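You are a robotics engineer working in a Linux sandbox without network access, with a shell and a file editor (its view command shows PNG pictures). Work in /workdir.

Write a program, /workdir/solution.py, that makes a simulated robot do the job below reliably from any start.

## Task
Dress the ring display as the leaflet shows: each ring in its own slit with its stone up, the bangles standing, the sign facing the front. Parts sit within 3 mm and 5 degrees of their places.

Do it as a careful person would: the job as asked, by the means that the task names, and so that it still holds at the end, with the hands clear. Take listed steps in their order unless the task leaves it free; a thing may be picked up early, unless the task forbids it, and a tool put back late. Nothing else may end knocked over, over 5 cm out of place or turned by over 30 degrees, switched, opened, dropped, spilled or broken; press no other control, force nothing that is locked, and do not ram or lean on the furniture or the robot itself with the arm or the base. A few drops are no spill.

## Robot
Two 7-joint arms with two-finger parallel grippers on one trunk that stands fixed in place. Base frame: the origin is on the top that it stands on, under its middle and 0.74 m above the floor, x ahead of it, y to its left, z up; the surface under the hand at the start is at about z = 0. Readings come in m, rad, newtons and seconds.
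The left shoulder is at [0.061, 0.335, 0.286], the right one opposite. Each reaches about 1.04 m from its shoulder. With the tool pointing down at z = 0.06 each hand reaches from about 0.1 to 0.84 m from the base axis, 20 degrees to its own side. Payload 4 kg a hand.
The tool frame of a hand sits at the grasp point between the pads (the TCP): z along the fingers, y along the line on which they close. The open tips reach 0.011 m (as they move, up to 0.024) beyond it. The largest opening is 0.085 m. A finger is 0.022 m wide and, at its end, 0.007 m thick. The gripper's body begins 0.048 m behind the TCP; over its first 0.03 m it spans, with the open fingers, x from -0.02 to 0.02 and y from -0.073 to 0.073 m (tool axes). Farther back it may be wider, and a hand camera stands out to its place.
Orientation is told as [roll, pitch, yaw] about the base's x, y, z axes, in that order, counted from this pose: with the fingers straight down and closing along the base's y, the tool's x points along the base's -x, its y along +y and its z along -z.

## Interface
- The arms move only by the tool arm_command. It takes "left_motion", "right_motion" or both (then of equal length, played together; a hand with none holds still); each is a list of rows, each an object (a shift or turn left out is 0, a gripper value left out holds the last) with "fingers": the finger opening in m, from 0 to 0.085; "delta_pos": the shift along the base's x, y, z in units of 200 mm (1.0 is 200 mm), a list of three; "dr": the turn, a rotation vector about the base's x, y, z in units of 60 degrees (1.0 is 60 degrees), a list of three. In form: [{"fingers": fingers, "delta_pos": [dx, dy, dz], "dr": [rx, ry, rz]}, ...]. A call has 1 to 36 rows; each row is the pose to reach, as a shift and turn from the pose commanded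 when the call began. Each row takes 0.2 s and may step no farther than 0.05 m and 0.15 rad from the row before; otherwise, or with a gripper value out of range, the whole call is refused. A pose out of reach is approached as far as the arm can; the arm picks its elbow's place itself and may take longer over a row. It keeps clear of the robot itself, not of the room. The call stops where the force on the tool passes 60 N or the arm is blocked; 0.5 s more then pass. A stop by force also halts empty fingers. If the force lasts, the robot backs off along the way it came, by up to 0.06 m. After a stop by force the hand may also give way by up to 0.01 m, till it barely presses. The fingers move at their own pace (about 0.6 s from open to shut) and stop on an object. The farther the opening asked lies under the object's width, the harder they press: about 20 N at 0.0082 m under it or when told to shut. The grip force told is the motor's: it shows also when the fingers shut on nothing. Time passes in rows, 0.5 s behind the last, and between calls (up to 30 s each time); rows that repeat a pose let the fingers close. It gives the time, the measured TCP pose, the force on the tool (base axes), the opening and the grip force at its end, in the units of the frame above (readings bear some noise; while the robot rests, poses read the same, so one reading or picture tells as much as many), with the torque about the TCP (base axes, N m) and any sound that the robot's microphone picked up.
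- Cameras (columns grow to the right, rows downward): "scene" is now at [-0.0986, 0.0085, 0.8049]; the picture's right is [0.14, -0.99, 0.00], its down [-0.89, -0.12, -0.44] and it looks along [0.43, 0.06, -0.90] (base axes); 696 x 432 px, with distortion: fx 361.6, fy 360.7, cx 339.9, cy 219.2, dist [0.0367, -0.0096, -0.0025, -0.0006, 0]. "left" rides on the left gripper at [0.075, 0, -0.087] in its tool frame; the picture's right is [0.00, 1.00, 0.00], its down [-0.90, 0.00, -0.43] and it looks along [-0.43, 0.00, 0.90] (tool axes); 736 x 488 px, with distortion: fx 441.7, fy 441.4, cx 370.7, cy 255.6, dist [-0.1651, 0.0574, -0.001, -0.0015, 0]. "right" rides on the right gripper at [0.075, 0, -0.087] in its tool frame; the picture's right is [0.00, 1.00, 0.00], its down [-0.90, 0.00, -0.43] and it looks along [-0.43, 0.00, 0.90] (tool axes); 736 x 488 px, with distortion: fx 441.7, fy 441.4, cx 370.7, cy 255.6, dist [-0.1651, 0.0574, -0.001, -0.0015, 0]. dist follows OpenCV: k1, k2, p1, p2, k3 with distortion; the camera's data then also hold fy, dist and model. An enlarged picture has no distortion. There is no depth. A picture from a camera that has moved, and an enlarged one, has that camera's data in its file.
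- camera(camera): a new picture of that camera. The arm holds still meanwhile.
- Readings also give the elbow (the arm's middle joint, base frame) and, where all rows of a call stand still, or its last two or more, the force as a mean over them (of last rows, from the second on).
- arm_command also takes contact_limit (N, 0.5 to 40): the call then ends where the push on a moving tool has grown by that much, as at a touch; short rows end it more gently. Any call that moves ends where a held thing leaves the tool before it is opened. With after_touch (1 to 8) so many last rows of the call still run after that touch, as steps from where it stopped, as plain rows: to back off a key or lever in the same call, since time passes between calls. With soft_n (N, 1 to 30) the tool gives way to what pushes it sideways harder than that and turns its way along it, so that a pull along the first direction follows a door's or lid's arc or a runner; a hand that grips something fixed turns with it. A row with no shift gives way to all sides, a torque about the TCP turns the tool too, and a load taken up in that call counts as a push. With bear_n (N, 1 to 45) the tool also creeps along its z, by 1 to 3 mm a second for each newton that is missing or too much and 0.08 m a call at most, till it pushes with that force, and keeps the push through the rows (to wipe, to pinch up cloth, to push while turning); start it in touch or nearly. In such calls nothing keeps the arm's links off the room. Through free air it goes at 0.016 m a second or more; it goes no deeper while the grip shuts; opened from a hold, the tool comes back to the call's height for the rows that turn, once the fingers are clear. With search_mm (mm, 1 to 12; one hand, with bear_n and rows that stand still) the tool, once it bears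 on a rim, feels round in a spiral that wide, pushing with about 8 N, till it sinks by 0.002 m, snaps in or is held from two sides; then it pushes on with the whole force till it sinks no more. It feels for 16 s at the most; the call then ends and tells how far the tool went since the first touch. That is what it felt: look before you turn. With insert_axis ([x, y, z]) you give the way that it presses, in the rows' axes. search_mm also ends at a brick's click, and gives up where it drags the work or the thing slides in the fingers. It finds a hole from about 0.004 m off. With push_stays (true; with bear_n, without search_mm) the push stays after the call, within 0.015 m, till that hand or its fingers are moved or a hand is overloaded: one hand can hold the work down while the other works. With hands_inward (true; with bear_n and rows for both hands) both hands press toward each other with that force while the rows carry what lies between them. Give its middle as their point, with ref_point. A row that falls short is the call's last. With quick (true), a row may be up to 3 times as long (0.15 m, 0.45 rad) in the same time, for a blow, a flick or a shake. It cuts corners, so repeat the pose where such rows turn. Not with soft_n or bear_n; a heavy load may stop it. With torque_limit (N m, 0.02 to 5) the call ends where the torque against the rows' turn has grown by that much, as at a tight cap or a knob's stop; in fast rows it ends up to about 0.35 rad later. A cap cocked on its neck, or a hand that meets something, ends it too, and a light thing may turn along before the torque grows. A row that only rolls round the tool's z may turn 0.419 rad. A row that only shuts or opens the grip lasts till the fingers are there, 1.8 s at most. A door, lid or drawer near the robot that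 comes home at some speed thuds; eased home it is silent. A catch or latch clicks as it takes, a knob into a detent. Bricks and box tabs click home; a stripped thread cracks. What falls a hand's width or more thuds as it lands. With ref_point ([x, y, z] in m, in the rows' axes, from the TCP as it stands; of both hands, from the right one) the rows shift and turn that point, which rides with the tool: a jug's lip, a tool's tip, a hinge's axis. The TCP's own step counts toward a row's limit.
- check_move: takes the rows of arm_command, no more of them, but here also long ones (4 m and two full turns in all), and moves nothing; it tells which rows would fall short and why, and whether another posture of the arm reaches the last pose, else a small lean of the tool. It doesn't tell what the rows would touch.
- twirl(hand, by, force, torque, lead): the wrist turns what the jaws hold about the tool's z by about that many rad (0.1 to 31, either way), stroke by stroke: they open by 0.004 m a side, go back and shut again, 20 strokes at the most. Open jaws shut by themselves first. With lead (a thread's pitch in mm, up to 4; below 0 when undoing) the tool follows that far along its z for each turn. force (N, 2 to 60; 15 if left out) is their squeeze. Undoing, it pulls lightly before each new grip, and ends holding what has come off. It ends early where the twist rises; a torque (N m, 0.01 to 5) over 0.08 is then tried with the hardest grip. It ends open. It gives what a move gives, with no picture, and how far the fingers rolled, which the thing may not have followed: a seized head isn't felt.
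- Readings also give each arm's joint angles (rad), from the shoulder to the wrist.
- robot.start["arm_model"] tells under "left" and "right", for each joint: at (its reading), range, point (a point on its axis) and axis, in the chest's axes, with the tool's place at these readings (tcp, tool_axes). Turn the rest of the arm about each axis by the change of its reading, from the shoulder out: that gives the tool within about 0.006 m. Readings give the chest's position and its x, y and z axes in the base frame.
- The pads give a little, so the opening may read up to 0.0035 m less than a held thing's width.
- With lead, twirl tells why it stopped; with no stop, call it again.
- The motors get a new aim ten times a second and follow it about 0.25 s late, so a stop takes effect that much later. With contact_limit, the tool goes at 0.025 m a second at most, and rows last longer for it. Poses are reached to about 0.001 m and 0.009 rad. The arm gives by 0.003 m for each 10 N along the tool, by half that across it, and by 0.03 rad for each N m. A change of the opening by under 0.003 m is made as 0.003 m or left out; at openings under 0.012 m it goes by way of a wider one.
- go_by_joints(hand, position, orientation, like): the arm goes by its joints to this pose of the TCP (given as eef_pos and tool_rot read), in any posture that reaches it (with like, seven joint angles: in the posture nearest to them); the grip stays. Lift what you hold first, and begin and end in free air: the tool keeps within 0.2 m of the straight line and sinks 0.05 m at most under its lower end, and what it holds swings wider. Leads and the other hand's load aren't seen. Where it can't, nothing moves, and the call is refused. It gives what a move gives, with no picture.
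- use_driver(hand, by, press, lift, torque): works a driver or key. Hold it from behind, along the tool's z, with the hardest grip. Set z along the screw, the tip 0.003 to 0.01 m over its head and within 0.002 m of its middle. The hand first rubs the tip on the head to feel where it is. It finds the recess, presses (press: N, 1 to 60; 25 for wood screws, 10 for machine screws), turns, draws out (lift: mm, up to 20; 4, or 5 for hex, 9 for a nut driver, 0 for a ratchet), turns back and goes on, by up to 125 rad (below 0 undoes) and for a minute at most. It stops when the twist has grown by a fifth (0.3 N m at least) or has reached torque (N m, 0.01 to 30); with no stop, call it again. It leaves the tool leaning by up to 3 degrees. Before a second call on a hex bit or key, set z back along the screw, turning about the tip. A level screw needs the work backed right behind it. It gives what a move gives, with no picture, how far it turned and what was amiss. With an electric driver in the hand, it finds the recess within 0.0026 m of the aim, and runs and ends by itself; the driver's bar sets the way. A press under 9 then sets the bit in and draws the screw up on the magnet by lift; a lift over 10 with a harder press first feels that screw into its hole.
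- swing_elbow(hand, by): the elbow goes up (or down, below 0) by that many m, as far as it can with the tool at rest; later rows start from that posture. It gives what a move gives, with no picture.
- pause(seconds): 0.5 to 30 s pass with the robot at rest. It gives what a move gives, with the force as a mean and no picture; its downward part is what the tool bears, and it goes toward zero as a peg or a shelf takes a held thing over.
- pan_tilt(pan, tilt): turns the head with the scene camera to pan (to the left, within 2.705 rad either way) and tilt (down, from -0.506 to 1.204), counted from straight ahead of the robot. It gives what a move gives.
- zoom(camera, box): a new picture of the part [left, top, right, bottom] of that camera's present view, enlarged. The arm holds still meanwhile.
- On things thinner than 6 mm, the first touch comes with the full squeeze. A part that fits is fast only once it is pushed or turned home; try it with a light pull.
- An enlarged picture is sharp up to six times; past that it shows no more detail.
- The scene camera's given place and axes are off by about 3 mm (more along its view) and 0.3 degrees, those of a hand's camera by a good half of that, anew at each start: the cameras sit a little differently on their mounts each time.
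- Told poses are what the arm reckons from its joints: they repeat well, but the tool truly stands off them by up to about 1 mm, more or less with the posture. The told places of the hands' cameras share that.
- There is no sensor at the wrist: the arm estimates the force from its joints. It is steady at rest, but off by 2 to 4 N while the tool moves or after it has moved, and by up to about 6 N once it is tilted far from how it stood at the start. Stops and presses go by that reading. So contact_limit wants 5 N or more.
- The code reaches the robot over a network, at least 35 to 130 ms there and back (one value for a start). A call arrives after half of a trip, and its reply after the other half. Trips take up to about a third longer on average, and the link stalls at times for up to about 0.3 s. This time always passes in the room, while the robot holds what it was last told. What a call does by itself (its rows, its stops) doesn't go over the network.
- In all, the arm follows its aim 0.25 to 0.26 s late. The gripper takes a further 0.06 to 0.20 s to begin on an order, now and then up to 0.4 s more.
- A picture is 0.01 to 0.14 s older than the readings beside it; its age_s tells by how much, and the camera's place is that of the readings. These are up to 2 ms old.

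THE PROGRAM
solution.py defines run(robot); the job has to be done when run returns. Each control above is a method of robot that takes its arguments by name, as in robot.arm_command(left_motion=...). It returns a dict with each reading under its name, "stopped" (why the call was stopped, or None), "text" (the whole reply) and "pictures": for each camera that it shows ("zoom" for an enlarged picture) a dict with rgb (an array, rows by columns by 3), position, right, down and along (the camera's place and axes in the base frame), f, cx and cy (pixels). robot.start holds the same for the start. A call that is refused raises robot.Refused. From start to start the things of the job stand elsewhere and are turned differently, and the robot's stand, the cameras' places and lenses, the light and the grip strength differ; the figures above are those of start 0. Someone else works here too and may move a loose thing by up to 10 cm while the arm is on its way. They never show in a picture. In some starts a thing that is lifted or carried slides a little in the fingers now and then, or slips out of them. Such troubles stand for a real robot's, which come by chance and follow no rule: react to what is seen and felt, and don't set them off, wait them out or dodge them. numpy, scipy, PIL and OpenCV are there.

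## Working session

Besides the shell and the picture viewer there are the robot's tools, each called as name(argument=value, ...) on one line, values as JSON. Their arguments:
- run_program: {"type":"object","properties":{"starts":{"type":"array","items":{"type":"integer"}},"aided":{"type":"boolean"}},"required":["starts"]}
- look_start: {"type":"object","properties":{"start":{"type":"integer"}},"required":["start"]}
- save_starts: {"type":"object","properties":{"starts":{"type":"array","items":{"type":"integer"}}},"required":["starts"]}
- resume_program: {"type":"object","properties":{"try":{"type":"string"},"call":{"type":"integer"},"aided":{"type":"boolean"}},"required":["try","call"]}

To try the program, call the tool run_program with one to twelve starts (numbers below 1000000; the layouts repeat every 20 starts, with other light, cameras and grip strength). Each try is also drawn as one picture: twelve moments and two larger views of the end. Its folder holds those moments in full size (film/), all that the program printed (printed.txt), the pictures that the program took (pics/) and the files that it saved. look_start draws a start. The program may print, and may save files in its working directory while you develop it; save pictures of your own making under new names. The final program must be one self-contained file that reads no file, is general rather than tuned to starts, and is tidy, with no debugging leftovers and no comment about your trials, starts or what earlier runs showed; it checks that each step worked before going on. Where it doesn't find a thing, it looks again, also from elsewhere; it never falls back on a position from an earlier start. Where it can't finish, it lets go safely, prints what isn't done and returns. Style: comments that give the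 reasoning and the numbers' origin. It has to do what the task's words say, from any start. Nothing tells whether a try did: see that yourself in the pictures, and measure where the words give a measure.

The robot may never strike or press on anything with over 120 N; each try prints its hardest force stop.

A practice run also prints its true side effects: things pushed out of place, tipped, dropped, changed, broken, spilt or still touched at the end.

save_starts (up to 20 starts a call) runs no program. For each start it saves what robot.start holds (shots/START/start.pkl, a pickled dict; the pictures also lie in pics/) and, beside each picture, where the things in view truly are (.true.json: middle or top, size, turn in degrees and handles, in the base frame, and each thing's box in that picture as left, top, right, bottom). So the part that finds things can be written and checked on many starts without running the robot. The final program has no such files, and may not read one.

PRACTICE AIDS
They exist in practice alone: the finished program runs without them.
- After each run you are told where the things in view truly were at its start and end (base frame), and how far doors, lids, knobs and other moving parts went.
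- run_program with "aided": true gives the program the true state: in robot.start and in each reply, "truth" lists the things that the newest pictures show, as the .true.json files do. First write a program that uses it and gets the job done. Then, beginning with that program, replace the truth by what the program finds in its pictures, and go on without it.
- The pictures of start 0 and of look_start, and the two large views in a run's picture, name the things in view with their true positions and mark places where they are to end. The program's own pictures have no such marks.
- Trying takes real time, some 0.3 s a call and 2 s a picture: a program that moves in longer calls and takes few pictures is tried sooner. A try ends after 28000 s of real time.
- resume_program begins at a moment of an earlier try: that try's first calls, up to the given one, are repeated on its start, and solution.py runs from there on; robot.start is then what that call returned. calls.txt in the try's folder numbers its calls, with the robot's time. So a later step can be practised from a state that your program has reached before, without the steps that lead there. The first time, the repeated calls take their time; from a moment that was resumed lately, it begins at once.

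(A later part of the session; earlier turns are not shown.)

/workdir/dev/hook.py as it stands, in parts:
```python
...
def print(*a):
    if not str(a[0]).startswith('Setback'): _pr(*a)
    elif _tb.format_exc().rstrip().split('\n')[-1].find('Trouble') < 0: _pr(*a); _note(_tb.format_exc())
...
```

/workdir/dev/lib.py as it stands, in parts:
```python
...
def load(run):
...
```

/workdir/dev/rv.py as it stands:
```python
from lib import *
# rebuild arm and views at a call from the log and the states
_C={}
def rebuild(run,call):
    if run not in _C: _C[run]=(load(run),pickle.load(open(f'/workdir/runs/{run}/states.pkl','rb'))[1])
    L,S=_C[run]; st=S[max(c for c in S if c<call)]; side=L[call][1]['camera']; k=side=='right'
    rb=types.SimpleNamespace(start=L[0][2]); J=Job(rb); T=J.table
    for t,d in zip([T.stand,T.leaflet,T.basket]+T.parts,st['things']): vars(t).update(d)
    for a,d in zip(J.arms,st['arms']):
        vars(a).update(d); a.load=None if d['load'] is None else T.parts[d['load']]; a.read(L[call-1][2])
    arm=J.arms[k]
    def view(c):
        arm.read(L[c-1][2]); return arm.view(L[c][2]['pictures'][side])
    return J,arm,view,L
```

```bash
cd /workdir; cat src/50_arm.py; grep -n "^91[0-9]\b\|^ *91[0-9]" runs/041_start130/calls.txt | cut -c1-300; head -3 runs/041_start130/calls.txt | cut -c1-200
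```

```text
# ---------------------------------------------------------------- arms

# From the robot's arm model: the two long links, and the wrist's place in the tool frame.
UPPER_ARM, FOREARM, WRIST = 420.8, 314.3, np.array([0, 0, -309.5])
# The elbow's limits keep the wrist between 245 and 735 from the shoulder.
NEAREST, FARTHEST = 255, 718
WRIST_BEND = 2.04
HUB = (330, 0)      # well within the reach of both arms
# The left tool's place and the joint angles, with the elbow straight up; the right arm mirrors
# them. Parked, an arm is out of the way of the other one and of the scene camera.
READY = (380, 220, 280), (0.33, 0.1, 0, 1.83, 0, 1.21, -0.33)
PARKED = (240, 430, 480), (-0.51, -0.22, 0, 1.49, 0, 1.87, 0.51)


class Arm:
    def __init__(self, robot, side):
        self.robot, self.side = robot, side
        self.shoulder = np.array([60., 330 if side == "left" else -330, 286])
        self.bias = np.zeros(3)     # brings this arm's readings into agreement with the stand's pose
        self.parked = False
        self.white = None           # the deck's colour in this hand's camera, once that is calibrated
        self.load = self.hold = None    # the part in the fingers, and its pose in the tool frame
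        self.shut_at = 0            # the opening at which they took it
        self.failed = []            # tool poses that did not work out
        self.read(robot.start)
        self.aim = self.pose        # the commanded pose, from which rows are counted
        self.mount = inv(self.pose) @ told_camera(robot.start["pictures"][side])

    def read(self, reply):
        turn = Rotation.from_euler("xyz", reply[self.side + "_tool_rot"]).as_rotvec()
        self.pose = pose(np.array(reply[self.side + "_eef_pos"]) * 1000 + self.bias, turn) @ DOWN
        self.gap = reply[self.side + "_finger_gap"] * 1000
        self.force = np.array(reply[self.side + "_wrist_force"])
        self.elbow = np.array(reply[self.side + "_elbow"]) * 1000
        self.twist = np.pi - np.sign(self.shoulder[1]) * reply[self.side + "_joint angles"][6]
        if self.load:
            self.load.pose = self.pose @ self.hold

    def shift(self, by):
        """Take the tool to stand elsewhere than its readings say."""
        self.bias, self.pose, self.aim = self.bias + by, nudged(self.pose, by), nudged(self.aim, by)

    def body(self, tools):
        """The boxes of the hand and its load at each of the tool poses."""
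        parts = [placed_boxes(tools @ self.hold, self.load.shape.solids)] if self.load else []
        return np.concatenate([placed_boxes(tools, hand_boxes(self.gap))] + parts, axis=-3)

    def rows(self, poses):
        rows, last = [], np.zeros(3)
        for shift, turn in zip((poses - self.aim)[:, :3, 3], rotvec(poses @ inv(self.aim))):
            # A turn has to count on past half a circle, not jump to the other sense.
            last = min(turn, turn - 2 * np.pi * unit(turn), key=lambda option: norm(option - last))
            rows.append({"delta_pos": (shift / 200).tolist(), "dr": (last / (60 * DEG)).tolist()})
        return rows

    def call(self, control, **arguments):
        reply = control(**arguments)
        self.read(reply)
        return reply["stopped"]

    def command(self, rows, **options):
        return self.call(self.robot.arm_command, **{self.side + "_motion": rows}, **options)

    def station(self, which):
        (x, y, z), _ = which
        return pose((x, y * np.sign(self.shoulder[1]), z), np.pi * Z) @ DOWN

    def go_by_joints(self, station):
        """On the way to its parking place the upper arm passes the vertical, where a straight
        path may flip the shoulder over. A way by the joints cannot."""
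        goal = self.station(station)
        stopped = self.call(self.robot.go_by_joints, hand=self.side, position=(goal[:3, 3] / 1000).tolist(),
                            orientation=[0, 0, np.pi], like=list(station[1]))
        self.aim, self.parked = self.pose, station is PARKED and not stopped
        if stopped:
            raise Trouble(f"the {self.side} arm stopped short: {stopped}")

    def journey(self, poses):
        """Follow a long way. Left to itself, the elbow wanders sideways, and there is a wall."""
        for leg in np.array_split(poses, len(poses) // 15 + 1):
            sideways = unit(np.cross(apply(self.pose, WRIST[None])[0] - self.shoulder, Z))
            if abs((self.elbow - self.shoulder) @ sideways) > 70:
                with suppress(Trouble):
                    self.read(self.robot.swing_elbow(hand=self.side, by=0.3))
            self.follow(leg)

    def follow(self, poses, touch=None):
        """Pass through the poses. Returns whether a touch of that many N ended it early."""
        options = {"contact_limit": touch} if touch else {}
        while len(poses):
            leg, poses = poses[:36], poses[36:]
            stopped = self.command(self.rows(leg), **options)
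            if stopped and "left the tool" in stopped and not self.load:
                # The robot tells of a slip that the shut fingers have shown already.
                self.aim = self.pose
                return self.follow(np.vstack([between(self.aim, leg[0]), leg[1:], poses]), touch)
            touched = bool(stopped) and "as much as was asked" in stopped
            distance, angle = apart(leg[-1], self.pose)
            lost = touched or stopped or distance > (4 if touch else 2.5) or angle > 2 * DEG
            if touched:
                # The commanded pose stays on the line, as far along as the tool got.
                way = between(self.aim, leg[-1], 0.1)
                self.aim = way[apart(way, self.pose)[0].argmin()]
            elif lost:
                self.aim = self.pose
            else:
                # The tool scatters about the commanded pose, so a reading corrects that only in part.
                share, end = 0 if touch else 0.25, leg[-1]
                self.aim = nudged(end, share * (self.pose - end)[:3, 3], share * rotvec(self.pose @ inv(end)))
            if self.load and (self.gap < self.shut_at / 2 or stopped and "left the tool" in stopped):
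                part, self.load = self.load, None
                part.lose()
                raise Trouble(f"the {part.name} slipped out of the fingers")
            if touched:
                return True
            if lost:
                self.failed.append(leg[-1])
                raise Trouble(f"the {self.side} arm stopped short: {stopped or 'out of reach'}")
        return False

    def go(self, goal, step=45, touch=None):
        return self.follow(between(self.aim, goal, step), touch)

    def trim(self, goal, touch):
        """At long reach the arm stops short by more than its usual scatter; make up for that."""
        if apart(goal, self.pose)[0] > 0.8:
            self.aim = nudged(self.aim, (self.pose - self.aim)[:3, 3])
            self.go(goal, 2, touch)

    def fingers(self, *gaps):
        if self.command([{"fingers": float(np.clip(gap, 0, OPEN)) / 1000} for gap in gaps]):
            self.aim = self.pose    # After a stop the arm may have backed off.

    def picture(self):
        # The arm creeps on by some tenths of a mm after a move.
        self.read(self.robot.pause(seconds=0.5))
        return self.robot.camera(camera=self.side)["pictures"][self.side]

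    def view(self, picture, fingers=False):
        view = View.of(picture, self.pose @ self.mount)
        view.white = self.white
        if not fingers:
            for hull in finger_hulls(self.gap):
                view.blank(apply(self.pose, hull), 1)
        return view

    def look(self):
        return self.view(self.picture())

    def calibrate(self, picture):
        """Correct the camera's place on the tool by where the open fingers show. That puts
        its error near zero just where it matters, between the fingertips."""
        found = fit(finger_outline(self.gap), [self.view(picture, True)], self.pose, 2.5, 0.01 * DEG, tries=60)
        if found.quality > 0.55:
            self.mount = inv(found.pose) @ self.pose @ self.mount
        return found.quality > 0.55

    def posture(self, tools):
        """For tool poses, with the elbow up: the room left to the reach's limits in mm, and
        the last joint's angle, which cannot pass through 0."""
        out = tools[:, :3, :3] @ WRIST + tools[:, :3, 3] - self.shoulder
        span = norm(out, axis=1, keepdims=True)
        ahead = (span ** 2 + UPPER_ARM ** 2 - FOREARM ** 2) / (2 * span)
        up = unit(Z - unit(out) * unit(out)[:, 2:])
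        elbow = ahead * unit(out) + np.sqrt(np.maximum(UPPER_ARM ** 2 - ahead ** 2, 0)) * up
        hinge = np.cross(out - elbow, tools[:, :3, 2])
        bend = angle_between(out - elbow, tools[:, :3, 2])
        room = np.min([span[:, 0] - NEAREST, FARTHEST - span[:, 0], 200 * (WRIST_BEND - bend)], 0)
        twist = np.arctan2(-np.sum(hinge * tools[:, :3, 0], 1), np.sum(hinge * tools[:, :3, 1], 1))
        return room, twist % (2 * np.pi)

    def effort(self, tools):
        """What speaks against tool poses: nearness to the arm's limits, and earlier failures.
        The arm moves its elbow as it likes, which shifts the last joint by up to 0.35 rad."""
        room, twist = self.posture(tools)
        ease = np.minimum(room, 100 * (np.pi - abs(twist - np.pi) - 0.35))
        cost = np.where(ease > 0, np.maximum(50 - ease, 0) / 8 + 0.3 * abs(twist - np.pi), np.inf)
        for failure in self.failed:
            distance, angle = apart(failure, tools)
            cost += 5 * np.exp(-(distance / 50) ** 2 - (angle / (25 * DEG)) ** 2)
        return cost

    def pulled_into_reach(self, tools):
        """A path's poses, shifted level so that the wrist is neither too near nor too far."""
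        out = tools[:, :3, :3] @ WRIST + tools[:, :3, 3] - self.shoulder
        radius, span = norm(out[:, :2], axis=1), norm(out, axis=1)
        near, far = (np.sqrt(np.maximum(limit ** 2 - out[:, 2] ** 2, 0))
                     for limit in (min(NEAREST, *span[[0, -1]]), max(FARTHEST, *span[[0, -1]])))
        # Close over the shoulder the first joint would have to whip round.
        wanted = np.clip(radius, np.maximum(near, min(215, *radius[[0, -1]])), far)
        return nudged(tools, out * (1, 1, 0) * (wanted / radius - 1)[:, None])

    def path(self, stops, goal):
        """Poses through the stops (x, y, z and the share of the turn made by then), turning
        to the goal the way round that the last joint allows."""
        leans = [swing(-Z, end[:3, 2]) for end in (self.aim, goal)]
        yaws = [rotvec(pose(turn=-lean) @ end @ DOWN)[2] for lean, end in zip(leans, (self.aim, goal))]

        def poses_for(yaw):
            angle = abs(yaw) + norm(leans[1] - leans[0])
            legs = [np.linspace(a, b, int(max(norm(b[:3] - a[:3]) / 14, angle * (b - a)[3] / 0.06)) + 1, False)
                    for a, b in zip(stops, stops[1:])]
            places, share = np.split(np.vstack(legs + [stops[-1]]), [3], axis=1)
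            return self.pulled_into_reach(pose(places, leans[0] + share * (leans[1] - leans[0]))
                                          @ pose(turn=Z * (yaws[0] + share * yaw)) @ DOWN)

        short = (yaws[1] - yaws[0] + np.pi) % (2 * np.pi) - np.pi
        twist = np.unwrap(self.posture(poses_for(short))[1])
        twist += 2 * np.pi * round((self.twist - twist[0]) / (2 * np.pi))
        return poses_for(short - 2 * np.pi * np.floor(twist[-1] / (2 * np.pi)))[1:]

    def route(self, goal, obstacles):
        """The lowest way to the goal that keeps the hand and its load clear of the obstacles:
        straight, else over them, else by way of the hub, where there is room to turn."""
        ends = np.array([self.aim, goal])
        clear_ends = clearance(self.body(ends), obstacles, 13)
        start, end = ends[:, :3, 3]
        for lift, detour in sorted(itertools.product((0, 15, 30, 50, 75, 110, 160, 230), (False, True)),
                                   key=lambda way: way[0] + 70 * way[1]):
            first, last = np.maximum((start[2], end[2]), min(start[2], end[2]) + lift)
            middle = [(*HUB, first, 0), (*HUB, last, 1)] if detour else []
            poses = self.path(np.array([(*start, 0), (*start[:2], first, 0), *middle,
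                                        (*end[:2], last, 1), (*end, 1)]), goal)
            # The hand may start and end close to things, but must gain room as it leaves them.
            from_ends = norm(poses[:, None, :2, 3] - ends[:, :2, 3], axis=2)
            wanted = np.minimum((clear_ends - 1 + 0.1 * from_ends).min(1), 12)
            if (clearance(self.body(poses), obstacles, 13) >= wanted).all():
                poses = thinned(self.aim, poses)
                if self.reaches(poses):
                    return poses
        return None

    def reaches(self, poses):
        """Whether the robot itself expects to get through the poses."""
        picked = poses[np.linspace(0, len(poses) - 1, min(len(poses), 36)).round().astype(int)]
        reply = self.robot.check_move(**{self.side + "_motion": self.rows(picked)})
        return "fall short" not in reply["text"]


def thinned(start, poses):
    """As few of the poses as the limits of a row allow. The arm cuts corners, so these come twice."""
    kept, skipped = [start], []
    for one, following in zip(poses, poses[1:]):
        skipped.append(one[:3, 3])
        distance, angle = apart(kept[-1], following)
        heading = unit((following - kept[-1])[:3, 3])
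        aside = norm(np.cross(np.array(skipped) - kept[-1][:3, 3], heading), axis=1).max()
        if distance > 45 or angle > 0.13 or aside > 2:
            corner = angle_between((one - kept[-1])[:3, 3], (following - one)[:3, 3]) > 45 * DEG
            kept.extend(list(between(kept[-1], one)) + [one] * int(corner))
            skipped = []
    return np.array(kept[1:] + list(between(kept[-1], poses[-1])))


910:910 1185.2 s check_move
911:911 1188.7 s arm_command
912:912 1189.7 s arm_command
913:913 1194.2 s arm_command
914:914 1195.4 s arm_command
915:915 1196.7 s arm_command
916:916 1196.8 s check_move
917:917 1198.8 s arm_command
918:918 1200.1 s arm_command
919:919 1200.9 s arm_command
1 0.1 s check_move
2 3.4 s arm_command
3 6.6 s arm_command
```

```bash
cd /workdir; cat src/60_parts.py src/70_table.py
```

```text
# ---------------------------------------------------------------- parts and their places

@dataclass(eq=False)
class Grip:
    tool: np.ndarray        # the tool's pose in the part's frame, with the fingers shut on it
    width: float
    cost: float = 0
    sole: np.ndarray = None     # for a part that lies flat: where the fingertips meet the ground, in the tool frame

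    @property
    def flat(self):
        return self.sole is not None

    def turned(self, turn, about=np.zeros(3), cost=0):
        return replace(self, tool=pose(about, turn) @ pose(-about) @ self.tool, cost=self.cost + cost)


def pinches(point, closing, down, width, depth, cost=0, leans=(0,)):
    """Grips at a point, with the camera on either side. The fingers reach `depth` past the
    point; where they lean about the closing line, their leading corner does."""
    grips = []
    for lean, side in itertools.product(np.array(leans) * DEG, (1, -1)):
        tool = pose(point)
        tool[:3, :3] = np.column_stack([side * np.cross(closing, down), side * closing, down])
        inset = (depth - 11 * abs(np.sin(lean))) / np.cos(lean)
        grips.append(Grip(tool @ pose(turn=lean * Y) @ pose((inset - tip(width)) * Z), width, cost))
    return grips


def flat_pinches(point, closing, down, width, cost=0, aside=0):
    """Grips with the fingertips on the ground, their middles `aside` of the point. Where the hand
    leans, they stand on a rounded corner, and only that is low enough to take the part."""
    soles = {lean: pose((-7.5 * np.sign(lean), 0, tip(width) - 3.5), -lean * DEG * Y) @ pose(3.5 * Z)
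             for lean in (0, -15, 15, -30, 30)}
    return [Grip(grip.tool @ soles[0] @ inv(sole), width, cost + abs(lean) / 5, sole)
            for lean, sole in soles.items() for grip in pinches(point + aside * (not lean), closing, down, width, 0)]


def all_round(grips, count):
    """The grips repeated about the part's x."""
    return [grip.turned(angle * X) for angle in np.linspace(0, 2 * np.pi, count, endpoint=False) for grip in grips]


def stances(turns, count, height, span=2 * np.pi):
    """Each of the turns at `count` headings."""
    headings = pose(height * Z, np.linspace(0, span, count, endpoint=False)[:, None] * Z)
    return (headings[:, None] @ pose(turn=turns).reshape(-1, 4, 4)).reshape(-1, 4, 4)


@dataclass(eq=False)
class Kind:
    shape: Shape
    grips: list
    stances: np.ndarray     # how it may be found lying about
    rests: np.ndarray       # how it lies at rest, on ground at z = 0
    least: float            # the least quality of a true fit
    play: tuple = (0.8, 0.8, 0.15, 0.15, 0.15, 1)     # mm and degrees by which it varies in its seat
    sways: np.ndarray = field(default_factory=lambda: np.eye(4)[None])      # how it may have tipped in its seat
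    twists: np.ndarray = field(default_factory=lambda: np.eye(4)[None])     # how it may snap round in the fingers
    tilt: float = 3.6       # degrees of tilt that pass at the first try
    askew: float = 0.7      # degrees by which it may lean against the faces of the fingers
    blur: float = 5         # px for the search: about a tenth of its size
    homes: list = field(default_factory=list)       # its slots in the holders, on the stand
    sunk: float = 0         # how deep it stands in these
    turns: np.ndarray = field(default_factory=lambda: pose(turn=[0 * Z, np.pi * Z]))    # that leave it alike
    doubles: np.ndarray = field(default_factory=lambda: np.eye(4)[None])    # turns that leave it nearly so


LEANS = (-36, -24, -12, 0, 12, 24, 36)


def box_kind(shape, least, grips):
    """Such parts lie level, or tilted across the board's edge."""
    half = -shape.bounds[0, 2]
    grips = grips + [grip.turned(np.pi * Z) for grip in grips if grip.cost]
    return Kind(shape, grips, stances(np.array([-13, 0, 13])[:, None] * DEG * X, 30, half + 7, np.pi),
                stances(0 * Z, 4, half, np.pi), least)


def ring_kind(shape, head, width, tips):
    """A ring goes into its slit held by the head; the fingertips must end above the band's
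    shoulders. Held near the camera's side of the fingers, it shows most of its band."""
    def on_head(closing, pivot, leans, cost):
        return [replace(grip, tool=grip.tool @ pose(aside * X)).turned(
                    lean * DEG * closing, pivot * Z, cost + abs(aside + 5) / 4 + abs(lean) / 12)
                for grip in pinches(tips * Z, closing, -Z, width, 0) for lean in leans for aside in (-5, 0, 7)]

    # Across the band's plane the fingers cannot meet the shoulders, however far they lean.
    heads = on_head(Y, tips, LEANS, 0) + on_head(X, head, range(-84, 85, 12), 5)
    # The head is round, so in a tight corner the fingers may also take it askew.
    grips = [grip.turned((roll * DEG, 0, yaw * DEG), head * Z, abs(roll) / 2 + abs(yaw) / 3)
             for grip in heads for roll in (0, -10, 10, -20, 20) for yaw in (0, -25, 25)]
    # A lying ring rests on its head and the far side of its band. It is taken across the band, which
    # leaves the head free for the other hand; else end to end or by the head, to lay it in the open.
    slope = (width / 2 - 1.8) / (head + 10.3)
    lying = pose((1.55 + 10.3 * slope) * Z, (np.pi / 2 - slope) * Y)
    ahead, _, up = lying[:3, :3]
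    flats = [grip.turned(angle * DEG * up, middle, abs(angle) / 15)
             for middle, offset, closing, span, cost, angles in (
                 (0 * Z, -5 * ahead, Y, 20.6, 0, (0, -20, 20, -40, 40)),
                 *[(3.2 * ahead, aside * Y, ahead, 27, 3 + abs(aside) / 4, (0, -15, 15)) for aside in (-6, 0, 6)],
                 (head * Z, 7 * ahead, Y, width, 4, (0, -25, 25)))
             for grip in flat_pinches(middle, closing, -up, span, cost, offset) for angle in angles]
    grips += flats + [grip.turned(np.pi * Z) for grip in flats]
    tilts = np.array([80, 55, 30])[:, None] * DEG * Y
    # The head has facets, and a grip on their corners may snap to the next pair of faces.
    twists = pose(head * Z, np.array([0 * Z, X, -X, Z, -Z]) * 21 * DEG) @ pose(-head * Z)
    return Kind(shape, grips, np.vstack([stances(tilts, 24, 13), stances(0 * Z, 8, 25, np.pi)]),
                stances(0 * Z, 8, 0) @ lying, 0.22, (0.3, 0.3, 0.25, 8, 2, 1.5),
                sways=pose(turn=np.outer((0, -22, 22, -46, 46, -70, 70), DEG * X)), twists=twists, askew=4, blur=1.8,
                homes=[holder + (x, 0, 1.5) for holder in RING_HOLDERS for x in HOLDER_SLITS], sunk=9)


FRAMES = box_kind(FRAME, 0.42,
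                  [grip for x in (0, 15, 30) for grip in pinches((x, 0, 9.1), Y, -Z, 44.7, 10, x / 12, LEANS)]
                  + [grip for x in (0, 25) for grip in pinches((x, 21.3, 9.1), Y, -Z, 2.1, 10, 6 + x / 12, LEANS)]
                  + pinches((47.85, 0, 9.1), X, -Z, 2.1, 10, 7, LEANS[1:-1]))
PADS = box_kind(PAD, 0.52, [grip for x in (0, 15, 30) for grip in pinches((x, 0, 9), Y, -Z, 39, 7, x / 10, LEANS)])
BLOCKS = box_kind(BLOCK, 0.5,
                  [grip for x in (0, 12, 22) for grip in pinches((x, 0, 13), Y, -Z, 58, 14, x / 8, LEANS)]
                  + [grip for y in (0, 15) for grip in pinches((0, y, 13), X, -Z, 70, 14, 1 + y / 8, LEANS)])
RINGS = ring_kind(RING, 13.3, 12.4, 10.1)
# A pearl is squeezed out unless the fingertips reach 3 past its middle; the shoulders are at 9.
PEARL_RINGS = ring_kind(PEARL_RING, 13.9, 10, 9.7)
BANGLES = Kind(BANGLE,
               all_round(pinches(30.7 * Z, X, -Z, 6, 14), 24)
               + all_round([grip for down in (X, -X) for grip in flat_pinches(-4 * Z, Y, down, 61.4)
                            + flat_pinches(-29.7 * Z, Z, down, 2, 3)], 12),
               np.vstack([stances(np.pi / 2 * Y, 1, 10), stances([72 * DEG * Y, 55 * DEG * Y, 0 * Y], 12, 22)]),
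               stances(np.pi / 2 * Y, 1, 3), 0.35, (0.4, 0.4, 0.3, 1, 2, 1.5), blur=3,
               homes=[BANGLE_HOLDER + (x, 0, 20.3) for x in HOLDER_SLOTS], sunk=13,
               turns=(pose(turn=[0 * Z, np.pi * Z])[:, None]
                      @ pose(turn=np.arange(0, 360, 12)[:, None] * DEG * X)).reshape(-1, 4, 4))
ON_EACH_EDGE = pose(turn=np.arange(4)[:, None] * np.pi / 2 * X)
CARD_LEANS = stances(np.outer((90, 76, 62, 46, 25, 0), -DEG * Y), 36, 20)
SIGNS = Kind(SIGN,
             all_round([grip for y in (-15, 0, 15)
                        for grip in pinches((0, y, 37.5), X, -Z, 3, 18, abs(y) / 8, LEANS)], 4)
             # Lying flat, it holds better by its top and foot than by its sides. Taken off its
             # middle, it leaves room for the other hand.
             + [grip for down in (X, -X) for off in (-21, 0, 21) for grip in
                flat_pinches(off * Y, Z, down, 75, 3 * (not off)) + flat_pinches(off * Z, Y, down, 70, 9)],
             np.vstack([CARD_LEANS, CARD_LEANS @ ON_EACH_EDGE[1]]),
             stances([np.pi / 2 * Y, -np.pi / 2 * Y], 8, 1.5),
             0.42, (0.8, 0.6, 0.2, 0.2, 1.5, 0.5),
             # It stands free up to 2.3 degrees. Once it leans on its slot, it creeps on to 6.
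             sways=pose(-32 * Z, np.outer((0, -4.5, 4.5), DEG * Y)) @ pose(32 * Z), tilt=2.2, askew=0.4,
             homes=[SIGN_HOLDER + (0, 0, 22.5)], sunk=10, turns=np.eye(4)[None],
             doubles=np.vstack([ON_EACH_EDGE, ON_EACH_EDGE @ pose(turn=np.pi * Z)]))

# Red, green and blue of the stones and the other parts, as shares of those of the deck's top.
COLOURS = {"orange": (0.93, 0.59, 0.33), "red": (0.84, 0.35, 0.39), "pink": (0.91, 0.53, 0.78),
           "pearl": (1.11, 1.2, 1.44), "black": (0.38, 0.33, 0.36), "purple": (0.63, 0.4, 0.99),
           "green": (0.39, 0.72, 0.5), "blue": (0.38, 0.44, 0.96),
           "gold": (0.87, 0.79, 0.66), "silver": (0.83, 0.82, 0.86),
           "frame": (0.78, 0.82, 0.92), "pad": (0.79, 0.81, 0.89), "block": (0.97, 0.9, 1.01),
           "sign": ((0.9, 0.85, 0.96), (1.09, 1.17, 1.35))}     # its face and its blank back


@dataclass(eq=False)
class Thing:
    name: str
    shape: Shape
    pose: np.ndarray = None     # None while it is not known

    def solids(self):
        return placed_boxes(self.pose, self.shape.solids)


@dataclass(eq=False)
class Place:
    host: Thing
    offset: np.ndarray          # the part's pose in the host's frame
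    depth: float = 0            # how far it goes in below the rim
    drop: float = 0             # how far above its seat the fingers have to let it go
    cost: float = 0

    @property
    def pose(self):
        return self.host.pose @ self.offset


class Part(Thing):
    def __init__(self, name, kind, place):
        super().__init__(name, kind.shape)
        self.kind, self.place = kind, place
        self.colour, self.sort = COLOURS[name.split()[0]], name.split()[-1]
        self.done = False       # whether a hand's camera has seen it sit in its place
        self.tries = 0          # how often it has been taken up, or has given trouble
        self.daring = 0         # mm of the room round the hand that are given up, for want of any better grip
        self.last = None        # where it was before it was lost
        self.missed = []        # where a hand's camera has looked for it in vain

    def match(self, view, at):
        return match(view, self.shape, at, self.colour)

    def bare(self, view, at):
        """Whether the deck's colour shows in place of a host's: an empty recess has much the same outline."""
        return not self.kind.homes and match(view, self.shape, at, np.ones(3)) > max(self.match(view, at) + 0.1, 0.7)

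    def plausible(self, found, view):
        """Whether a fit is of this part rather than of clutter. Without its colour, it takes a clearer outline."""
        least = self.kind.least * (1 if self.match(view, found.pose) > 0.25 else 1.35)
        return (found.quality > least and found.coverage > 0.15 and found.evenness > 0.5
                and not self.bare(view, found.pose))

    def lose(self):
        if self.pose is not None:
            self.last, self.pose, self.done = self.pose, None, False

    def miss(self):
        self.missed.append(self.pose[:3, 3])
        self.lose()

    def alike(self, at):
        """That one of the poses which look the same as `at` that is nearest to its own."""
        poses = at @ self.kind.turns
        nearest = poses[apart(poses, self.pose)[1].argmin()]
        if self.kind is BANGLES:
            nearest = nearest @ pose(turn=rotvec(inv(nearest) @ self.pose) * X)
        return nearest

    def seated(self, seat):
        """The poses in which it may stand in a seat."""
        if self.pose is not None:
            ways = self.alike(seat) @ self.kind.doubles
            seat = ways[apart(ways, self.pose)[1].argmin()]
        return seat @ self.kind.sways

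    def settle(self, at):
        """Take up a measured pose. The part is done if that is within the task's 3 mm and 5 degrees
        of its place, less the cameras' error. A ring rests rolled by up to 4.3 degrees, so tilt has
        little margin."""
        self.pose, self.done = at, False
        if self.place.host.pose is not None:
            seat = self.alike(self.place.pose)
            shift, turn = (at - seat)[:3, 3], rotvec(at @ inv(seat))
            self.done = (norm(shift) < 2.6 and abs(shift[2]) < 1.5 and abs(turn[2]) < 3 * DEG
                         and norm(turn[:2]) < min(self.kind.tilt + 0.2 * self.tries, 4.8) * DEG)
            if self.done and not self.kind.homes:
                # A host lies level in its place. Whichever way round it went in, its slots count from the front.
                self.pose = nudged(self.place.pose, shift * (1, 1, 0), turn * Z)


def leaflet_steps(stand):
    """The parts with their places, in the leaflet's order. Its rows run from front to back."""
    frames = [Part("frame", FRAMES, Place(stand, pose((*recess.mean(0)[:2], 4.5)), 5)) for recess in FRAME_RECESSES]
    pads = [Part("pad", PADS, Place(frame, pose(3.5 * Z), 14.6, 4.5)) for frame in frames]
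    rows = ("orange", "red", "pink", "pearl"), ("black", "purple", "green", "blue")
    rings = [Part(stone + " ring", PEARL_RINGS if stone == "pearl" else RINGS, Place(pad, pose((x, 0, 10)), 9.3, 0.8))
             for pad, row in zip(pads, rows) for stone, x in zip(row, SLITS)]
    block = Part("block", BLOCKS, Place(stand, pose((*BLOCK_RECESS.mean(0)[:2], 8)), 5))
    bangles = [Part(metal + " bangle", BANGLES, Place(block, pose((x, 0, 31.3)), 12.4))
               for metal, x in zip(("gold", "silver"), BANGLE_SLOTS)]
    sign = Part("sign", SIGNS, Place(stand, pose(SOCKET + 38.5 * Z), 10))
    return frames + pads + rings + [block] + bangles + [sign]


# ---------------------------------------------------------------- what is on the table

WORK_AREA = (40, -640, 560, 580)
# The arms' round pedestals, with their shoulders; then the table top and the head's mast.
PEDESTALS = [[box(*halves, (0, 345)) + (60, y, 0) for halves in ((53, 27), (40, 40), (27, 53))] for y in (-330, 330)]
FIXED = [*PEDESTALS[0], *PEDESTALS[1], box((-200, 900), 900, (-50, 0)), box((-70, 35), 40, (0, 900))]


class Table:
    def __init__(self, robot):
        self.robot = robot
        self.stand = Thing("stand", STAND)
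        self.leaflet, self.basket = Thing("leaflet", LEAFLET), Thing("basket", BASKET)
        self.parts = leaflet_steps(self.stand)
        self.background = None      # the scene camera's first view, less the parts

    def things(self, without=None):
        return [thing for thing in [self.stand, self.leaflet, self.basket] + self.parts
                if thing.pose is not None and thing is not without]

    def near(self, point, without=None):
        """The things that can hide some of a part at this point."""
        return [thing for thing in self.things(without) if norm(thing.pose[:3, 3] - point) < thing.shape.radius + 90]

    def obstacles(self, without=None):
        if self.stand.pose is None:
            # Before the first look: nothing stands over 120 high but the leaflet at the back.
            room = placed_boxes(np.eye(4), np.array([box((0, 900), 900, (0, 120)), box((400, 900), 450, (0, 270))]))
        else:
            # The table stands in a corner, with walls to the left and behind.
            room = placed_boxes(self.stand.pose, np.array([box(900, (640, 900), 900), box((430, 900), 900, 900)]))
        return np.vstack([placed_boxes(np.eye(4), np.array(FIXED)), room]
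                         + [thing.solids() for thing in self.things(without)])

    def clutter(self, without):
        """The obstacles that stand above the felt."""
        solids = self.obstacles(without)
        return solids[solids[:, 0, 2] > DECK_TOP + FELT]

    def zoom(self, wide, points):
        pixels = wide.project(points) - BORDER
        size = np.array(wide.usable.shape[::-1]) - 2 * BORDER
        corner_box = [*np.clip(pixels.min(0), 0, size - 20), *np.clip(pixels.max(0), 20, size)]
        return View.of(self.robot.zoom(camera="scene", box=[int(edge) for edge in corner_box])["pictures"]["zoom"])

    def overview(self):
        """The scene camera's wide view, an overhead one made of its enlargements, and the stand's fit to that."""
        xs, ys = np.linspace(*WORK_AREA[::2], 3), np.linspace(*WORK_AREA[1::2], 5)
        for pan in (0., 0.3, -0.3):
            self.robot.pan_tilt(pan=pan, tilt=1.2)
            wide = View.of(self.robot.camera(camera="scene")["pictures"]["scene"])
            tiles = [self.zoom(wide, corners(box((x0 - 12, x1 + 12), (y0 - 12, y1 + 12), (20, 20))))
                     for x0, x1 in zip(xs, xs[1:]) for y0, y1 in zip(ys, ys[1:])]
            view = overhead(tiles, WORK_AREA, 20, 0.7)
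            guesses = sweep(DECK, view, pose(DECK_TOP * Z, np.arange(-45, 46, 5)[:, None] * DEG * Z), 8)[:3]
            guesses += [self.stand.pose] * (self.stand.pose is not None)
            known = [part for part in self.parts if part.pose is not None]
            if guesses and (found := fit(STAND, [view], guesses, 5, DEG, known)).quality > 0.45:
                return wide, view, found
        raise Trouble("the deck is not to be seen")

    def survey(self):
        """Look over the table with the scene camera: check what is known, find what is not."""
        wide, view, found = self.overview()
        if self.stand.pose is None:
            # The camera judges distance worst, but the stand is known to lie flat on the table.
            self.stand.pose = pose(view.at_height(view.project(found.pose[None, :3, 3])[0], np.array(DECK_TOP)),
                                   rotvec(found.pose) * Z)
        correction = self.stand.pose @ inv(found.pose)
        if self.leaflet.pose is None:
            behind = self.zoom(wide, apply(self.stand.pose, corners(box((150, 360), 330, (-20, 260)))))
            behind.camera, wide.camera = correction @ behind.camera, correction @ wide.camera
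            self.find_neighbours(behind, wide)
        view.camera = correction @ view.camera
        view = overhead([view], WORK_AREA, 20, 0.7)
        view.white = self.deck_colour(view)
        for part in self.parts:
            # A host is mostly hidden by what sits in it, but is vouched for by that too.
            if part.pose is not None and not any(other.done and other.place.host is part for other in self.parts):
                self.confirm(part, view)
        self.search(view, self.background)
        if self.background is None:
            self.background = unexplained(view, [part for part in self.parts if part.pose is not None])

    def confirm(self, part, view):
        """A part that seems to have moved needs a closer look; one that is gone, a search."""
        evidence, found = self.weigh(part, view, part.pose, turn=5 * DEG)
        moved = norm(apply(found.pose - part.pose, part.shape.tinted), axis=1).mean()
        if found.coverage > 0.25 and (evidence == -np.inf or moved > 2.5):
            part.lose()

    def find_neighbours(self, behind, wide):
        """The leaflet leans back by 30 degrees behind the board; the basket is to its right."""
        def spread(xs, ys, z):
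            return self.stand.pose @ np.array([pose((x, y, z - DECK_TOP), turn * DEG * Z)
                                               for x in xs for y in ys for turn in (-6, 0, 6)])

        guesses = spread(range(170, 261, 30), range(-150, 151, 30), 2) @ pose(turn=29 * DEG * Y)
        self.leaflet.pose = fit(LEAFLET, [behind], guesses, (20, 20, 2), (0.01, 0.02, 0.07)).pose
        guesses = spread(range(95, 216, 30), range(-560, -469, 30), 0)
        self.basket.pose = fit(BASKET, [wide], guesses, (20, 20, 2), (0.005, 0.005, 0.07)).pose

    def without_neighbours(self, view):
        """The view less the leaflet and the basket, whose pictures and folds could pass for anything,
        and less the shoulders, which may hide one end of a part."""
        rest = view.keeping(...)
        for hull in [apply(self.leaflet.pose, corners(box(0, 212, (-2, 303)))),
                     apply(self.basket.pose, corners(box(136, 111, (0, 90)))),
                     *[np.vstack([corners(solid) for solid in pedestal]) for pedestal in PEDESTALS]]:
            rest.blank(np.minimum(hull, view.eye + (np.inf, np.inf, -20)))      # A hand's camera is lower than these.
        return rest.keeping(rest.shows(rest.edgels[0]))

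    def deck_colour(self, view):
        """The median colour of the deck's rim, which no part covers."""
        pixels = view.project(apply(self.stand.pose, rim(box(69, 116, 0), 5)[:, :3]))
        return np.median(lookup(view.rgb, pixels[view.shows(pixels)]), axis=0)

    def weigh(self, part, view, guess, shift=0.8, turn=2 * DEG, tries=12, strict=True):
        """Fit a part near a guess, and tell how much speaks for its being there."""
        fits = [fit(part.shape, [view], guess @ double, shift, turn, self.near(guess[:3, 3], part), tries)
                for double in part.kind.doubles[:None if strict else 1]]
        # Where the picture does not tell which way round it is, it has most likely turned least.
        before = next(at for at in (part.pose, part.last, guess) if at is not None)
        found = max(fits, key=lambda one: one.score - 0.01 * apart(before, one.pose)[1])
        if strict and not part.plausible(found, view):
            return -np.inf, found
        # It is likelier where it was last, unless a hand's camera has missed it there.
        doubt = 0.15 * sum(norm(found.pose[:3, 3] - at) < 12 for at in part.missed)
        doubt -= 0.13 * (part.last is not None and apart(part.last, found.pose)[0] < 6)
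        return found.score * found.evenness + TINT * part.match(view, found.pose) - doubt, found

    def vacant(self, part, at):
        """Whether a part at this pose would be clear of the other parts, slots aside."""
        others = [other for other in self.parts if other.pose is not None and other is not part]
        hosts = [other for other in others if other.shape is part.place.host.shape
                 and norm(at[:2, 3] - other.pose[:2, 3]) < other.shape.radius]
        solids = [other.solids() for other in others if other not in hosts]
        return not solids or clearance(placed_boxes(at[None], part.shape.solids), np.vstack(solids), 1)[0] > -2

    def ready(self, part):
        """Whether the part's place is there and free."""
        host = part.place.host
        return (host is self.stand or host.done) and self.vacant(part, part.place.pose)

    def seats(self, part):
        """The free places, in the holders and on the deck, that are made for such a part."""
        places = [Place(self.stand, pose(home), part.kind.sunk, part.place.drop) for home in part.kind.homes]
        places += [other.place for other in self.parts
                   if other.sort == part.sort and other.place.host.pose is not None]
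        return [place for place in places if self.vacant(part, place.pose)]

    def search(self, view, background=None):
        """Look for the lost parts in an overhead view: upright in the slots first, then anywhere."""
        def take_best(tries, least):
            evidence, found = max(tries, key=lambda one: one[0], default=(-np.inf, None))
            if evidence > least:
                part.pose = found.pose

        def in_seats():
            return [guess for seat in self.seats(part) for guess in part.seated(seat.pose)]

        for part in self.parts:
            if part.pose is None and part.kind.homes:
                take_best([self.weigh(part, view, guess, turn=5 * DEG) for guess in in_seats()
                           if guess[2, 2] > 0.99 and part.match(view, guess) > 0.4], 0.2)
        fresh = self.without_neighbours(view if background is None else view.keeping(~steady(view, background)))
        for part in self.parts:
            if part.pose is None:
                rest = unexplained(fresh, [thing for thing in [self.stand] + self.parts if thing.pose is not None])
                hints = sweep(part.shape, rest, part.kind.stances, part.kind.blur, part.colour)[:12]
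                if part.kind is SIGNS:
                    # A plain card has much the same outline in many stances; only a close fit tells them apart.
                    hints = [fit(SIGN, [rest], nudged(SIGNS.stances, (hint - SIGNS.stances)[:, :3, 3]), 8, 8 * DEG).pose
                             for hint in hints[:4]]
                rough = [self.weigh(part, rest, self.rested(part, hint, view.eye), (3, 3, 1.5), 6 * DEG, strict=False)
                         for hint in hints]
                # A closer try at the first hint and at the best two of the rough fits.
                rough = rough[:1] + sorted(rough[1:], key=lambda one: -one[0])[:2]
                tries = [self.weigh(part, rest, self.rested(part, found.pose, view.eye), (3, 3, 1.5), 8 * DEG, 60)
                         for _, found in rough]
                tries += [self.weigh(part, view if part.match(view, guess) > 0.4 else rest, guess, turn=5 * DEG)
                          for guess in in_seats()]
                take_best([one for one in tries if self.vacant(part, one[1].pose)], 0.15)

    def ground(self, point, without):
        """The height of whatever is under a point."""
        drop = point[2]
        for thing in self.near(point, without):
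            enter, leave = ray_spans(apply(inv(thing.pose), point[None]), -thing.pose[None, 2, :3], thing.shape.solids)
            drop = enter[(leave > enter) & (leave > 0)].min(initial=drop)
        return point[2] - drop

    def lying(self, part, at):
        """The pose nearest to `at` in which the part would lie at rest on the ground."""
        rests = (part.kind.rests[:, None] @ part.kind.turns).reshape(-1, 4, 4)
        ups = rests[:, 2, :3] @ at[:3, :3].T
        rest = ups[:, 2].argmax()
        height = self.ground(at[:3, 3] + 3 * Z, part) + rests[rest, 2, 3]
        return nudged(at, (height - at[2, 3]) * Z, swing(ups[rest], Z))

    def suited(self, part, grip):
        """The grip for the part as it lies now: a flat one stands square on the ground."""
        if not grip.flat:
            return grip
        sole = part.pose @ grip.tool @ grip.sole
        if angle_between(sole[:3, 2], -Z) > 40 * DEG:
            return replace(grip, cost=np.inf)
        fingers = apply(sole, np.outer((1, -1), (0, grip.width / 2 + 4, 0)))
        height = max(sole[2, 3] - 9, *[self.ground(finger + 4 * Z, part) + 0.5 for finger in fingers])
        # The fingertips are rounded, and hold less well where they reach under 3 past the part's middle.
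        shortfall = np.clip(height + 3 - fingers[:, 2].min(), 0, 3)
        cost = grip.cost + 1.5 * shortfall if height < sole[2, 3] + 1 else np.inf
        sole = nudged(sole, (height - sole[2, 3]) * Z, swing(sole[:3, 2], -Z))
        return replace(grip, tool=inv(part.pose) @ sole @ inv(grip.sole), cost=cost)

    def rested(self, part, guess, eye):
        """The guess moved along the line of sight until the part rests on something."""
        way = unit(guess[:3, 3] - eye)
        poses = nudged(guess, np.arange(25, -60, -1)[:, None] * way)
        free = clearance(placed_boxes(poses, part.shape.solids), self.obstacles(part), 1) > -1.5
        return poses[free.argmax()] if free.any() else guess
```

```bash
cd /workdir; cat dev/t60.py; cat dev/hook.py; python3 - <<'E'
import pickle
f=open('runs/041_start130/log.pkls','rb'); L=[]
while True:
    try: L.append(pickle.load(f))
    except EOFError: break
print(len(L), type(L[0]))
for i in range(908,922):
    e=L[i]
    print(i, [type(x).__name__ for x in e] if isinstance(e,(tuple,list)) else list(e)[:6])
E
```

```text
from rv import *
run=sys.argv[1]; L=load(run); B=pickle.load(open(f'/workdir/runs/{run}/states.pkl','rb'))[0]
def im(c):
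    c-=B
    while L[c][0] not in ('camera','zoom'): c-=1
    return np.ascontiguousarray(list(L[c][2]['pictures'].values())[0]['rgb'][...,::-1])
cs=[int(a) for a in sys.argv[2:]]
mont([cv2.resize(im(c),(460,305),interpolation=cv2.INTER_AREA) for c in cs],3,labels=cs)


# ---- development only
import pickle as _pk, time as _tm, traceback as _tb
_EV = []
class _Rec:
    def __init__(s, robot): s._r = robot; s.start = robot.start; s.Refused = robot.Refused; s.t = 0; s.n = 0; s.truth = None; s.f = open('log.pkls', 'wb'); s.add(('start', {}, robot.start))
    def add(s, x): _pk.dump(x, s.f); s.n += 1
    def __getattr__(s, name):
        def call(**kw):
            try: r = getattr(s._r, name)(**kw)
            except s.Refused as e:
                s.add((name, kw, 'REFUSED ' + str(e))); _note('REFUSED', name, e); raise
            if name == 'camera': s.truth = r.get('truth')
            q = dict(r); s.t = r.get('time', s.t)
            q['pictures'] = {k: dict(p, rgb=cv2.imencode('.png', p['rgb'])[1]) for k, p in (r.get('pictures') or {}).items() if name in ('camera', 'zoom')}
            s.add((name, kw, q))
            if name == 'swing_elbow': _note('  swing', r['text'][:0], r[kw['hand'] + '_elbow'])
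            if name == 'check_move' and 'fall short' in r['text']: _note('  check:', r['text'][:260].replace('\n', ' '))
            return r
        return call
def _sh(T): return 'None' if T is None else '(%.1f %.1f %.1f|%.1f %.1f %.1f)' % (*T[:3, 3], *Rotation.from_matrix(T[:3, :3]).as_euler('xyz', True))
def _note(*a): _EV.append('%4d %6.1f ' % (_REC.n - 1 + _BASE, _REC.t) + ' '.join(map(str, a))); open('events.txt', 'a').write(_EV[-1] + '\n')
def _wrap(cls, name, after=None, before=None):
    f = getattr(cls, name)
    def g(self, *a, **k):
        b = before(self, *a, **k) if before else None
        if isinstance(b, str): _note(b)
        try: r = f(self, *a, **k)
        except Trouble as e:
            if not hasattr(e, 'told'): e.told = 1; _note('TROUBLE', e)
            raise
        if after:
            try: m = after(self, r, b, *a, **k)
            except Exception as e: m = 'HOOK ' + name + ' ' + repr(e)
            if m: _note(m)
        return r
    setattr(cls, name, g)
_fit = fit; _FITS = []
def fit(shape, views, guesses, *a, **k):
    r = _fit(shape, views, guesses, *a, **k); _FITS.append(r); return r
_q = lambda i=-1: 'q%.2f c%.2f s%.2f' % (_FITS[i].quality, _FITS[i].coverage, _FITS[i].score)
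def _rel(part):
    if part.pose is None or part.place.host.pose is None: return ''
    d = inv(part.alike(part.place.pose)) @ part.pose
    return 'off ' + _sh(d) if norm(d[:3, 3]) < 30 else ''
def _tr(p):
    tr = _REC.truth
    if not tr or p.pose is None: return ''
    tr = tr['things'] if isinstance(tr, dict) else tr
    key = {'frame': 'frame', 'pad': 'ring pad', 'block': 'block', 'sign': 'sign'}.get(p.name, p.name.split()[0] + ' ')
    c = apply(p.pose, p.shape.bounds.mean(0)[None])[0]
    b = min([x for x in tr if key in x['name']] or [None], key=lambda x: x and norm(np.array(x['centre']) * 1000 - c))
    return 'T %s tilt %s' % ((np.array(b['centre']) * 1000).round().astype(int), b['tilt']) if b else 'T unseen'
_J = []
_wrap(Job, 'run', before=lambda s: _J.append(s))
_wrap(Planner, 'plan', after=lambda s, pl, b, p: 'NO PLAN ' + p.name if not pl else '%s %s %s %s w%.0f c%.1f C%.0f tool %s -> %s %s' % ('PUT' if pl.arm.load else 'TAKE', p.name, _sh(p.pose), pl.arm.side, pl.grip.width, pl.grip.cost, pl.cost, _sh(p.pose @ pl.grip.tool @ DOWN), _sh(pl.goal @ pl.grip.tool @ DOWN), ('HANDOVER ' + _sh(pl.goal @ pl.next_grip.tool @ DOWN) if pl.next_grip else '' if pl.place is p.place else 'REFUGE')))
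_wrap(Job, 'anchor', after=lambda s, r, b, arm, *a: '  anchor %s %s %s bias %s' % (arm.side, r, _q(), arm.bias.round(1)))
def _mine(p, n=3):
    k = [f for f in _FITS[-n:] if f.pose is p.pose]
    F = _FITS[-n:] if n else []
    if len(F) > 3: F = [F[0], max(F[1:], key=lambda f: f.score + 9 * (norm(f.pose[:3, 3] - p.pose[:3, 3]) < 1e-6))]
    return ' / '.join(('*' if norm(f.pose[:3, 3] - p.pose[:3, 3]) < 1e-6 else '') + 'q%.2f c%.2f s%.2f' % (f.quality, f.coverage, f.score) for f in F)
_wrap(Job, "see", before=lambda s, *a, **k: len(_FITS), after=lambda s, r, b, arm, p, vs, *a, **k: '  see %s %s %s m%.2f %s%s %s' % (p.name, _sh(p.pose), _mine(p, len(_FITS) - b), max(p.match(v, p.pose) for v in vs), 'DONE ' * int(p.done), _rel(p), _tr(p)))
_wrap(Job, 'see_host', before=lambda s, arm, h, v: h.pose, after=lambda s, r, b, arm, h, v: '  host d %s %s' % (_sh(inv(b) @ h.pose), _q()) if h is not s.table.stand else None)
_wrap(Job, 'see_load', before=lambda s, arm, v: (arm.hold, len(_FITS)), after=lambda s, r, b, arm, v: '  load d %s %s %s' % (_sh(inv(b[0]) @ arm.hold), _mine(arm.load, len(_FITS) - b[1]), _rel(arm.load)) + _tr(arm.load))
_wrap(Job, 'grasp', before=lambda s, arm, p, g, t: t, after=lambda s, r, b, arm, p, g, t: '  grasp gap %.1f err %s' % (arm.gap, _sh(inv(b) @ arm.pose)))
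_wrap(Job, 'set_down', before=lambda s, a: 'SET DOWN'); _wrap(Job, 'search_from', after=lambda s, r, b, x, y: 'SEARCHED %.0f %.0f lost %s' % (x, y, [p.name for p in s.table.parts if p.pose is None]))
_wrap(Job, 'release', before=lambda s, arm: '  release %s F %s' % (_rel(arm.load), arm.force))
_wrap(Arm, 'go_by_joints'); _wrap(Job, 'travel'); _wrap(Job, 'park'); _wrap(Job, 'put'); _wrap(Job, 'step')
_wrap(Arm, 'follow', after=lambda s, r, b, *a, **k: '  touch F %s %s' % (s.force, _rel(s.load) if s.load else '') if r else None)
_wrap(Arm, 'calibrate', after=lambda s, r, b, p: '  calibrate %s %s %s' % (s.side, _q(), s.mount[:3, 3].round(2)))
_wrap(Table, 'survey', before=lambda s: [p.pose for p in s.parts], after=lambda s, r, b: 'SURVEY ' + _sh(s.stand.pose) + ' ' + '; '.join('%s %s' % (p.name, _sh(p.pose)) for p, o in zip(s.parts, b) if p.pose is None or p.pose is not o))
_wrap(Part, 'lose', before=lambda s: '  lose %s %s' % (s.name, ' / '.join('q%.2f c%.2f v%.2f' % (f.quality, f.coverage, f.evenness) for f in _FITS[-2:])))
_AF = 'bias mount parked hold failed aim shut_at white'.split()
_STATES = {}
def _save(J):
    import copy
    T = J.table
    _STATES[_REC.n - 1 + _BASE] = copy.deepcopy(dict(table={k: v for k, v in vars(T).items() if k in ()}, things=[{k: v for k, v in vars(t).items() if k in 'pose done last missed tries daring'.split()} for t in [T.stand, T.leaflet, T.basket] + T.parts],
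        arms=[dict({k: v for k, v in vars(a).items() if k in _AF}, load=T.parts.index(a.load) if a.load else None) for a in J.arms]))
def _restore(J, st):
    T = J.table; vars(T).update(st['table'])
    for t, d in zip([T.stand, T.leaflet, T.basket] + T.parts, st['things']): vars(t).update(d)
    for a, d in zip(J.arms, st['arms']):
        vars(a).update(d); a.load = None if d['load'] is None else T.parts[d['load']]; a.read(_REC.start)
_wrap(Job, 'step', before=lambda s, p: _save(s))
_RESUME, _BASE = globals().get('_RESUME'), globals().get('_BASE', 0)
if _RESUME and _RESUME != "none":
    import base64 as _b64
    Job.insist = (lambda f: lambda s, a, *r: True if (a.__name__ == 'calibrate' or not getattr(s, 'began', 0) and not setattr(s, 'began', 1)) else f(s, a, *r))(Job.insist)
    _wrap(Job, '__init__', after=lambda s, r, b, rb: _restore(s, _pk.loads(_b64.b64decode(_RESUME))))
_pr = print
def print(*a):
    if not str(a[0]).startswith('Setback'): _pr(*a)
    elif _tb.format_exc().rstrip().split('\n')[-1].find('Trouble') < 0: _pr(*a); _note(_tb.format_exc())
def _limit(s, p):
    if _REC.t > globals().get('_TMAX', 1300): raise SystemError('time')
_wrap(Job, 'step', before=_limit)
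_run = globals().get('experiment', run)
def run(robot):
    global _REC
    np.set_printoptions(precision=1, suppress=True, linewidth=200)
    _REC = _Rec(robot); t = _tm.time(); open('events.txt', 'w')
    if _RESUME:
        _REC.start = dict(robot.pause(seconds=0.5), pictures={k: robot.camera(camera=k)['pictures'][k] for k in ('left', 'right')}); _REC.f = open('log.pkls', 'wb'); _REC.n = 0; _REC.add(('start', {}, _REC.start)); globals()['_BASE'] += 3
    try: _run(_REC)
    except Exception as e: _note(_tb.format_exc()); print('CRASH', repr(e))
    finally:
        _note('END real %.0f cpu %.0f' % (_tm.time() - t, _tm.process_time()))
        _REC.f.close(); _pk.dump((_BASE, _STATES), open('states.pkl', 'wb'))
2576 <class 'tuple'>
908 ['str', 'dict', 'dict']
909 ['str', 'dict', 'dict']
910 ['str', 'dict', 'dict']
911 ['str', 'dict', 'dict']
912 ['str', 'dict', 'dict']
913 ['str', 'dict', 'dict']
914 ['str', 'dict', 'dict']
915 ['str', 'dict', 'dict']
916 ['str', 'dict', 'dict']
917 ['str', 'dict', 'dict']
918 ['str', 'dict', 'dict']
919 ['str', 'dict', 'dict']
920 ['str', 'dict', 'dict']
921 ['str', 'dict', 'dict']
```

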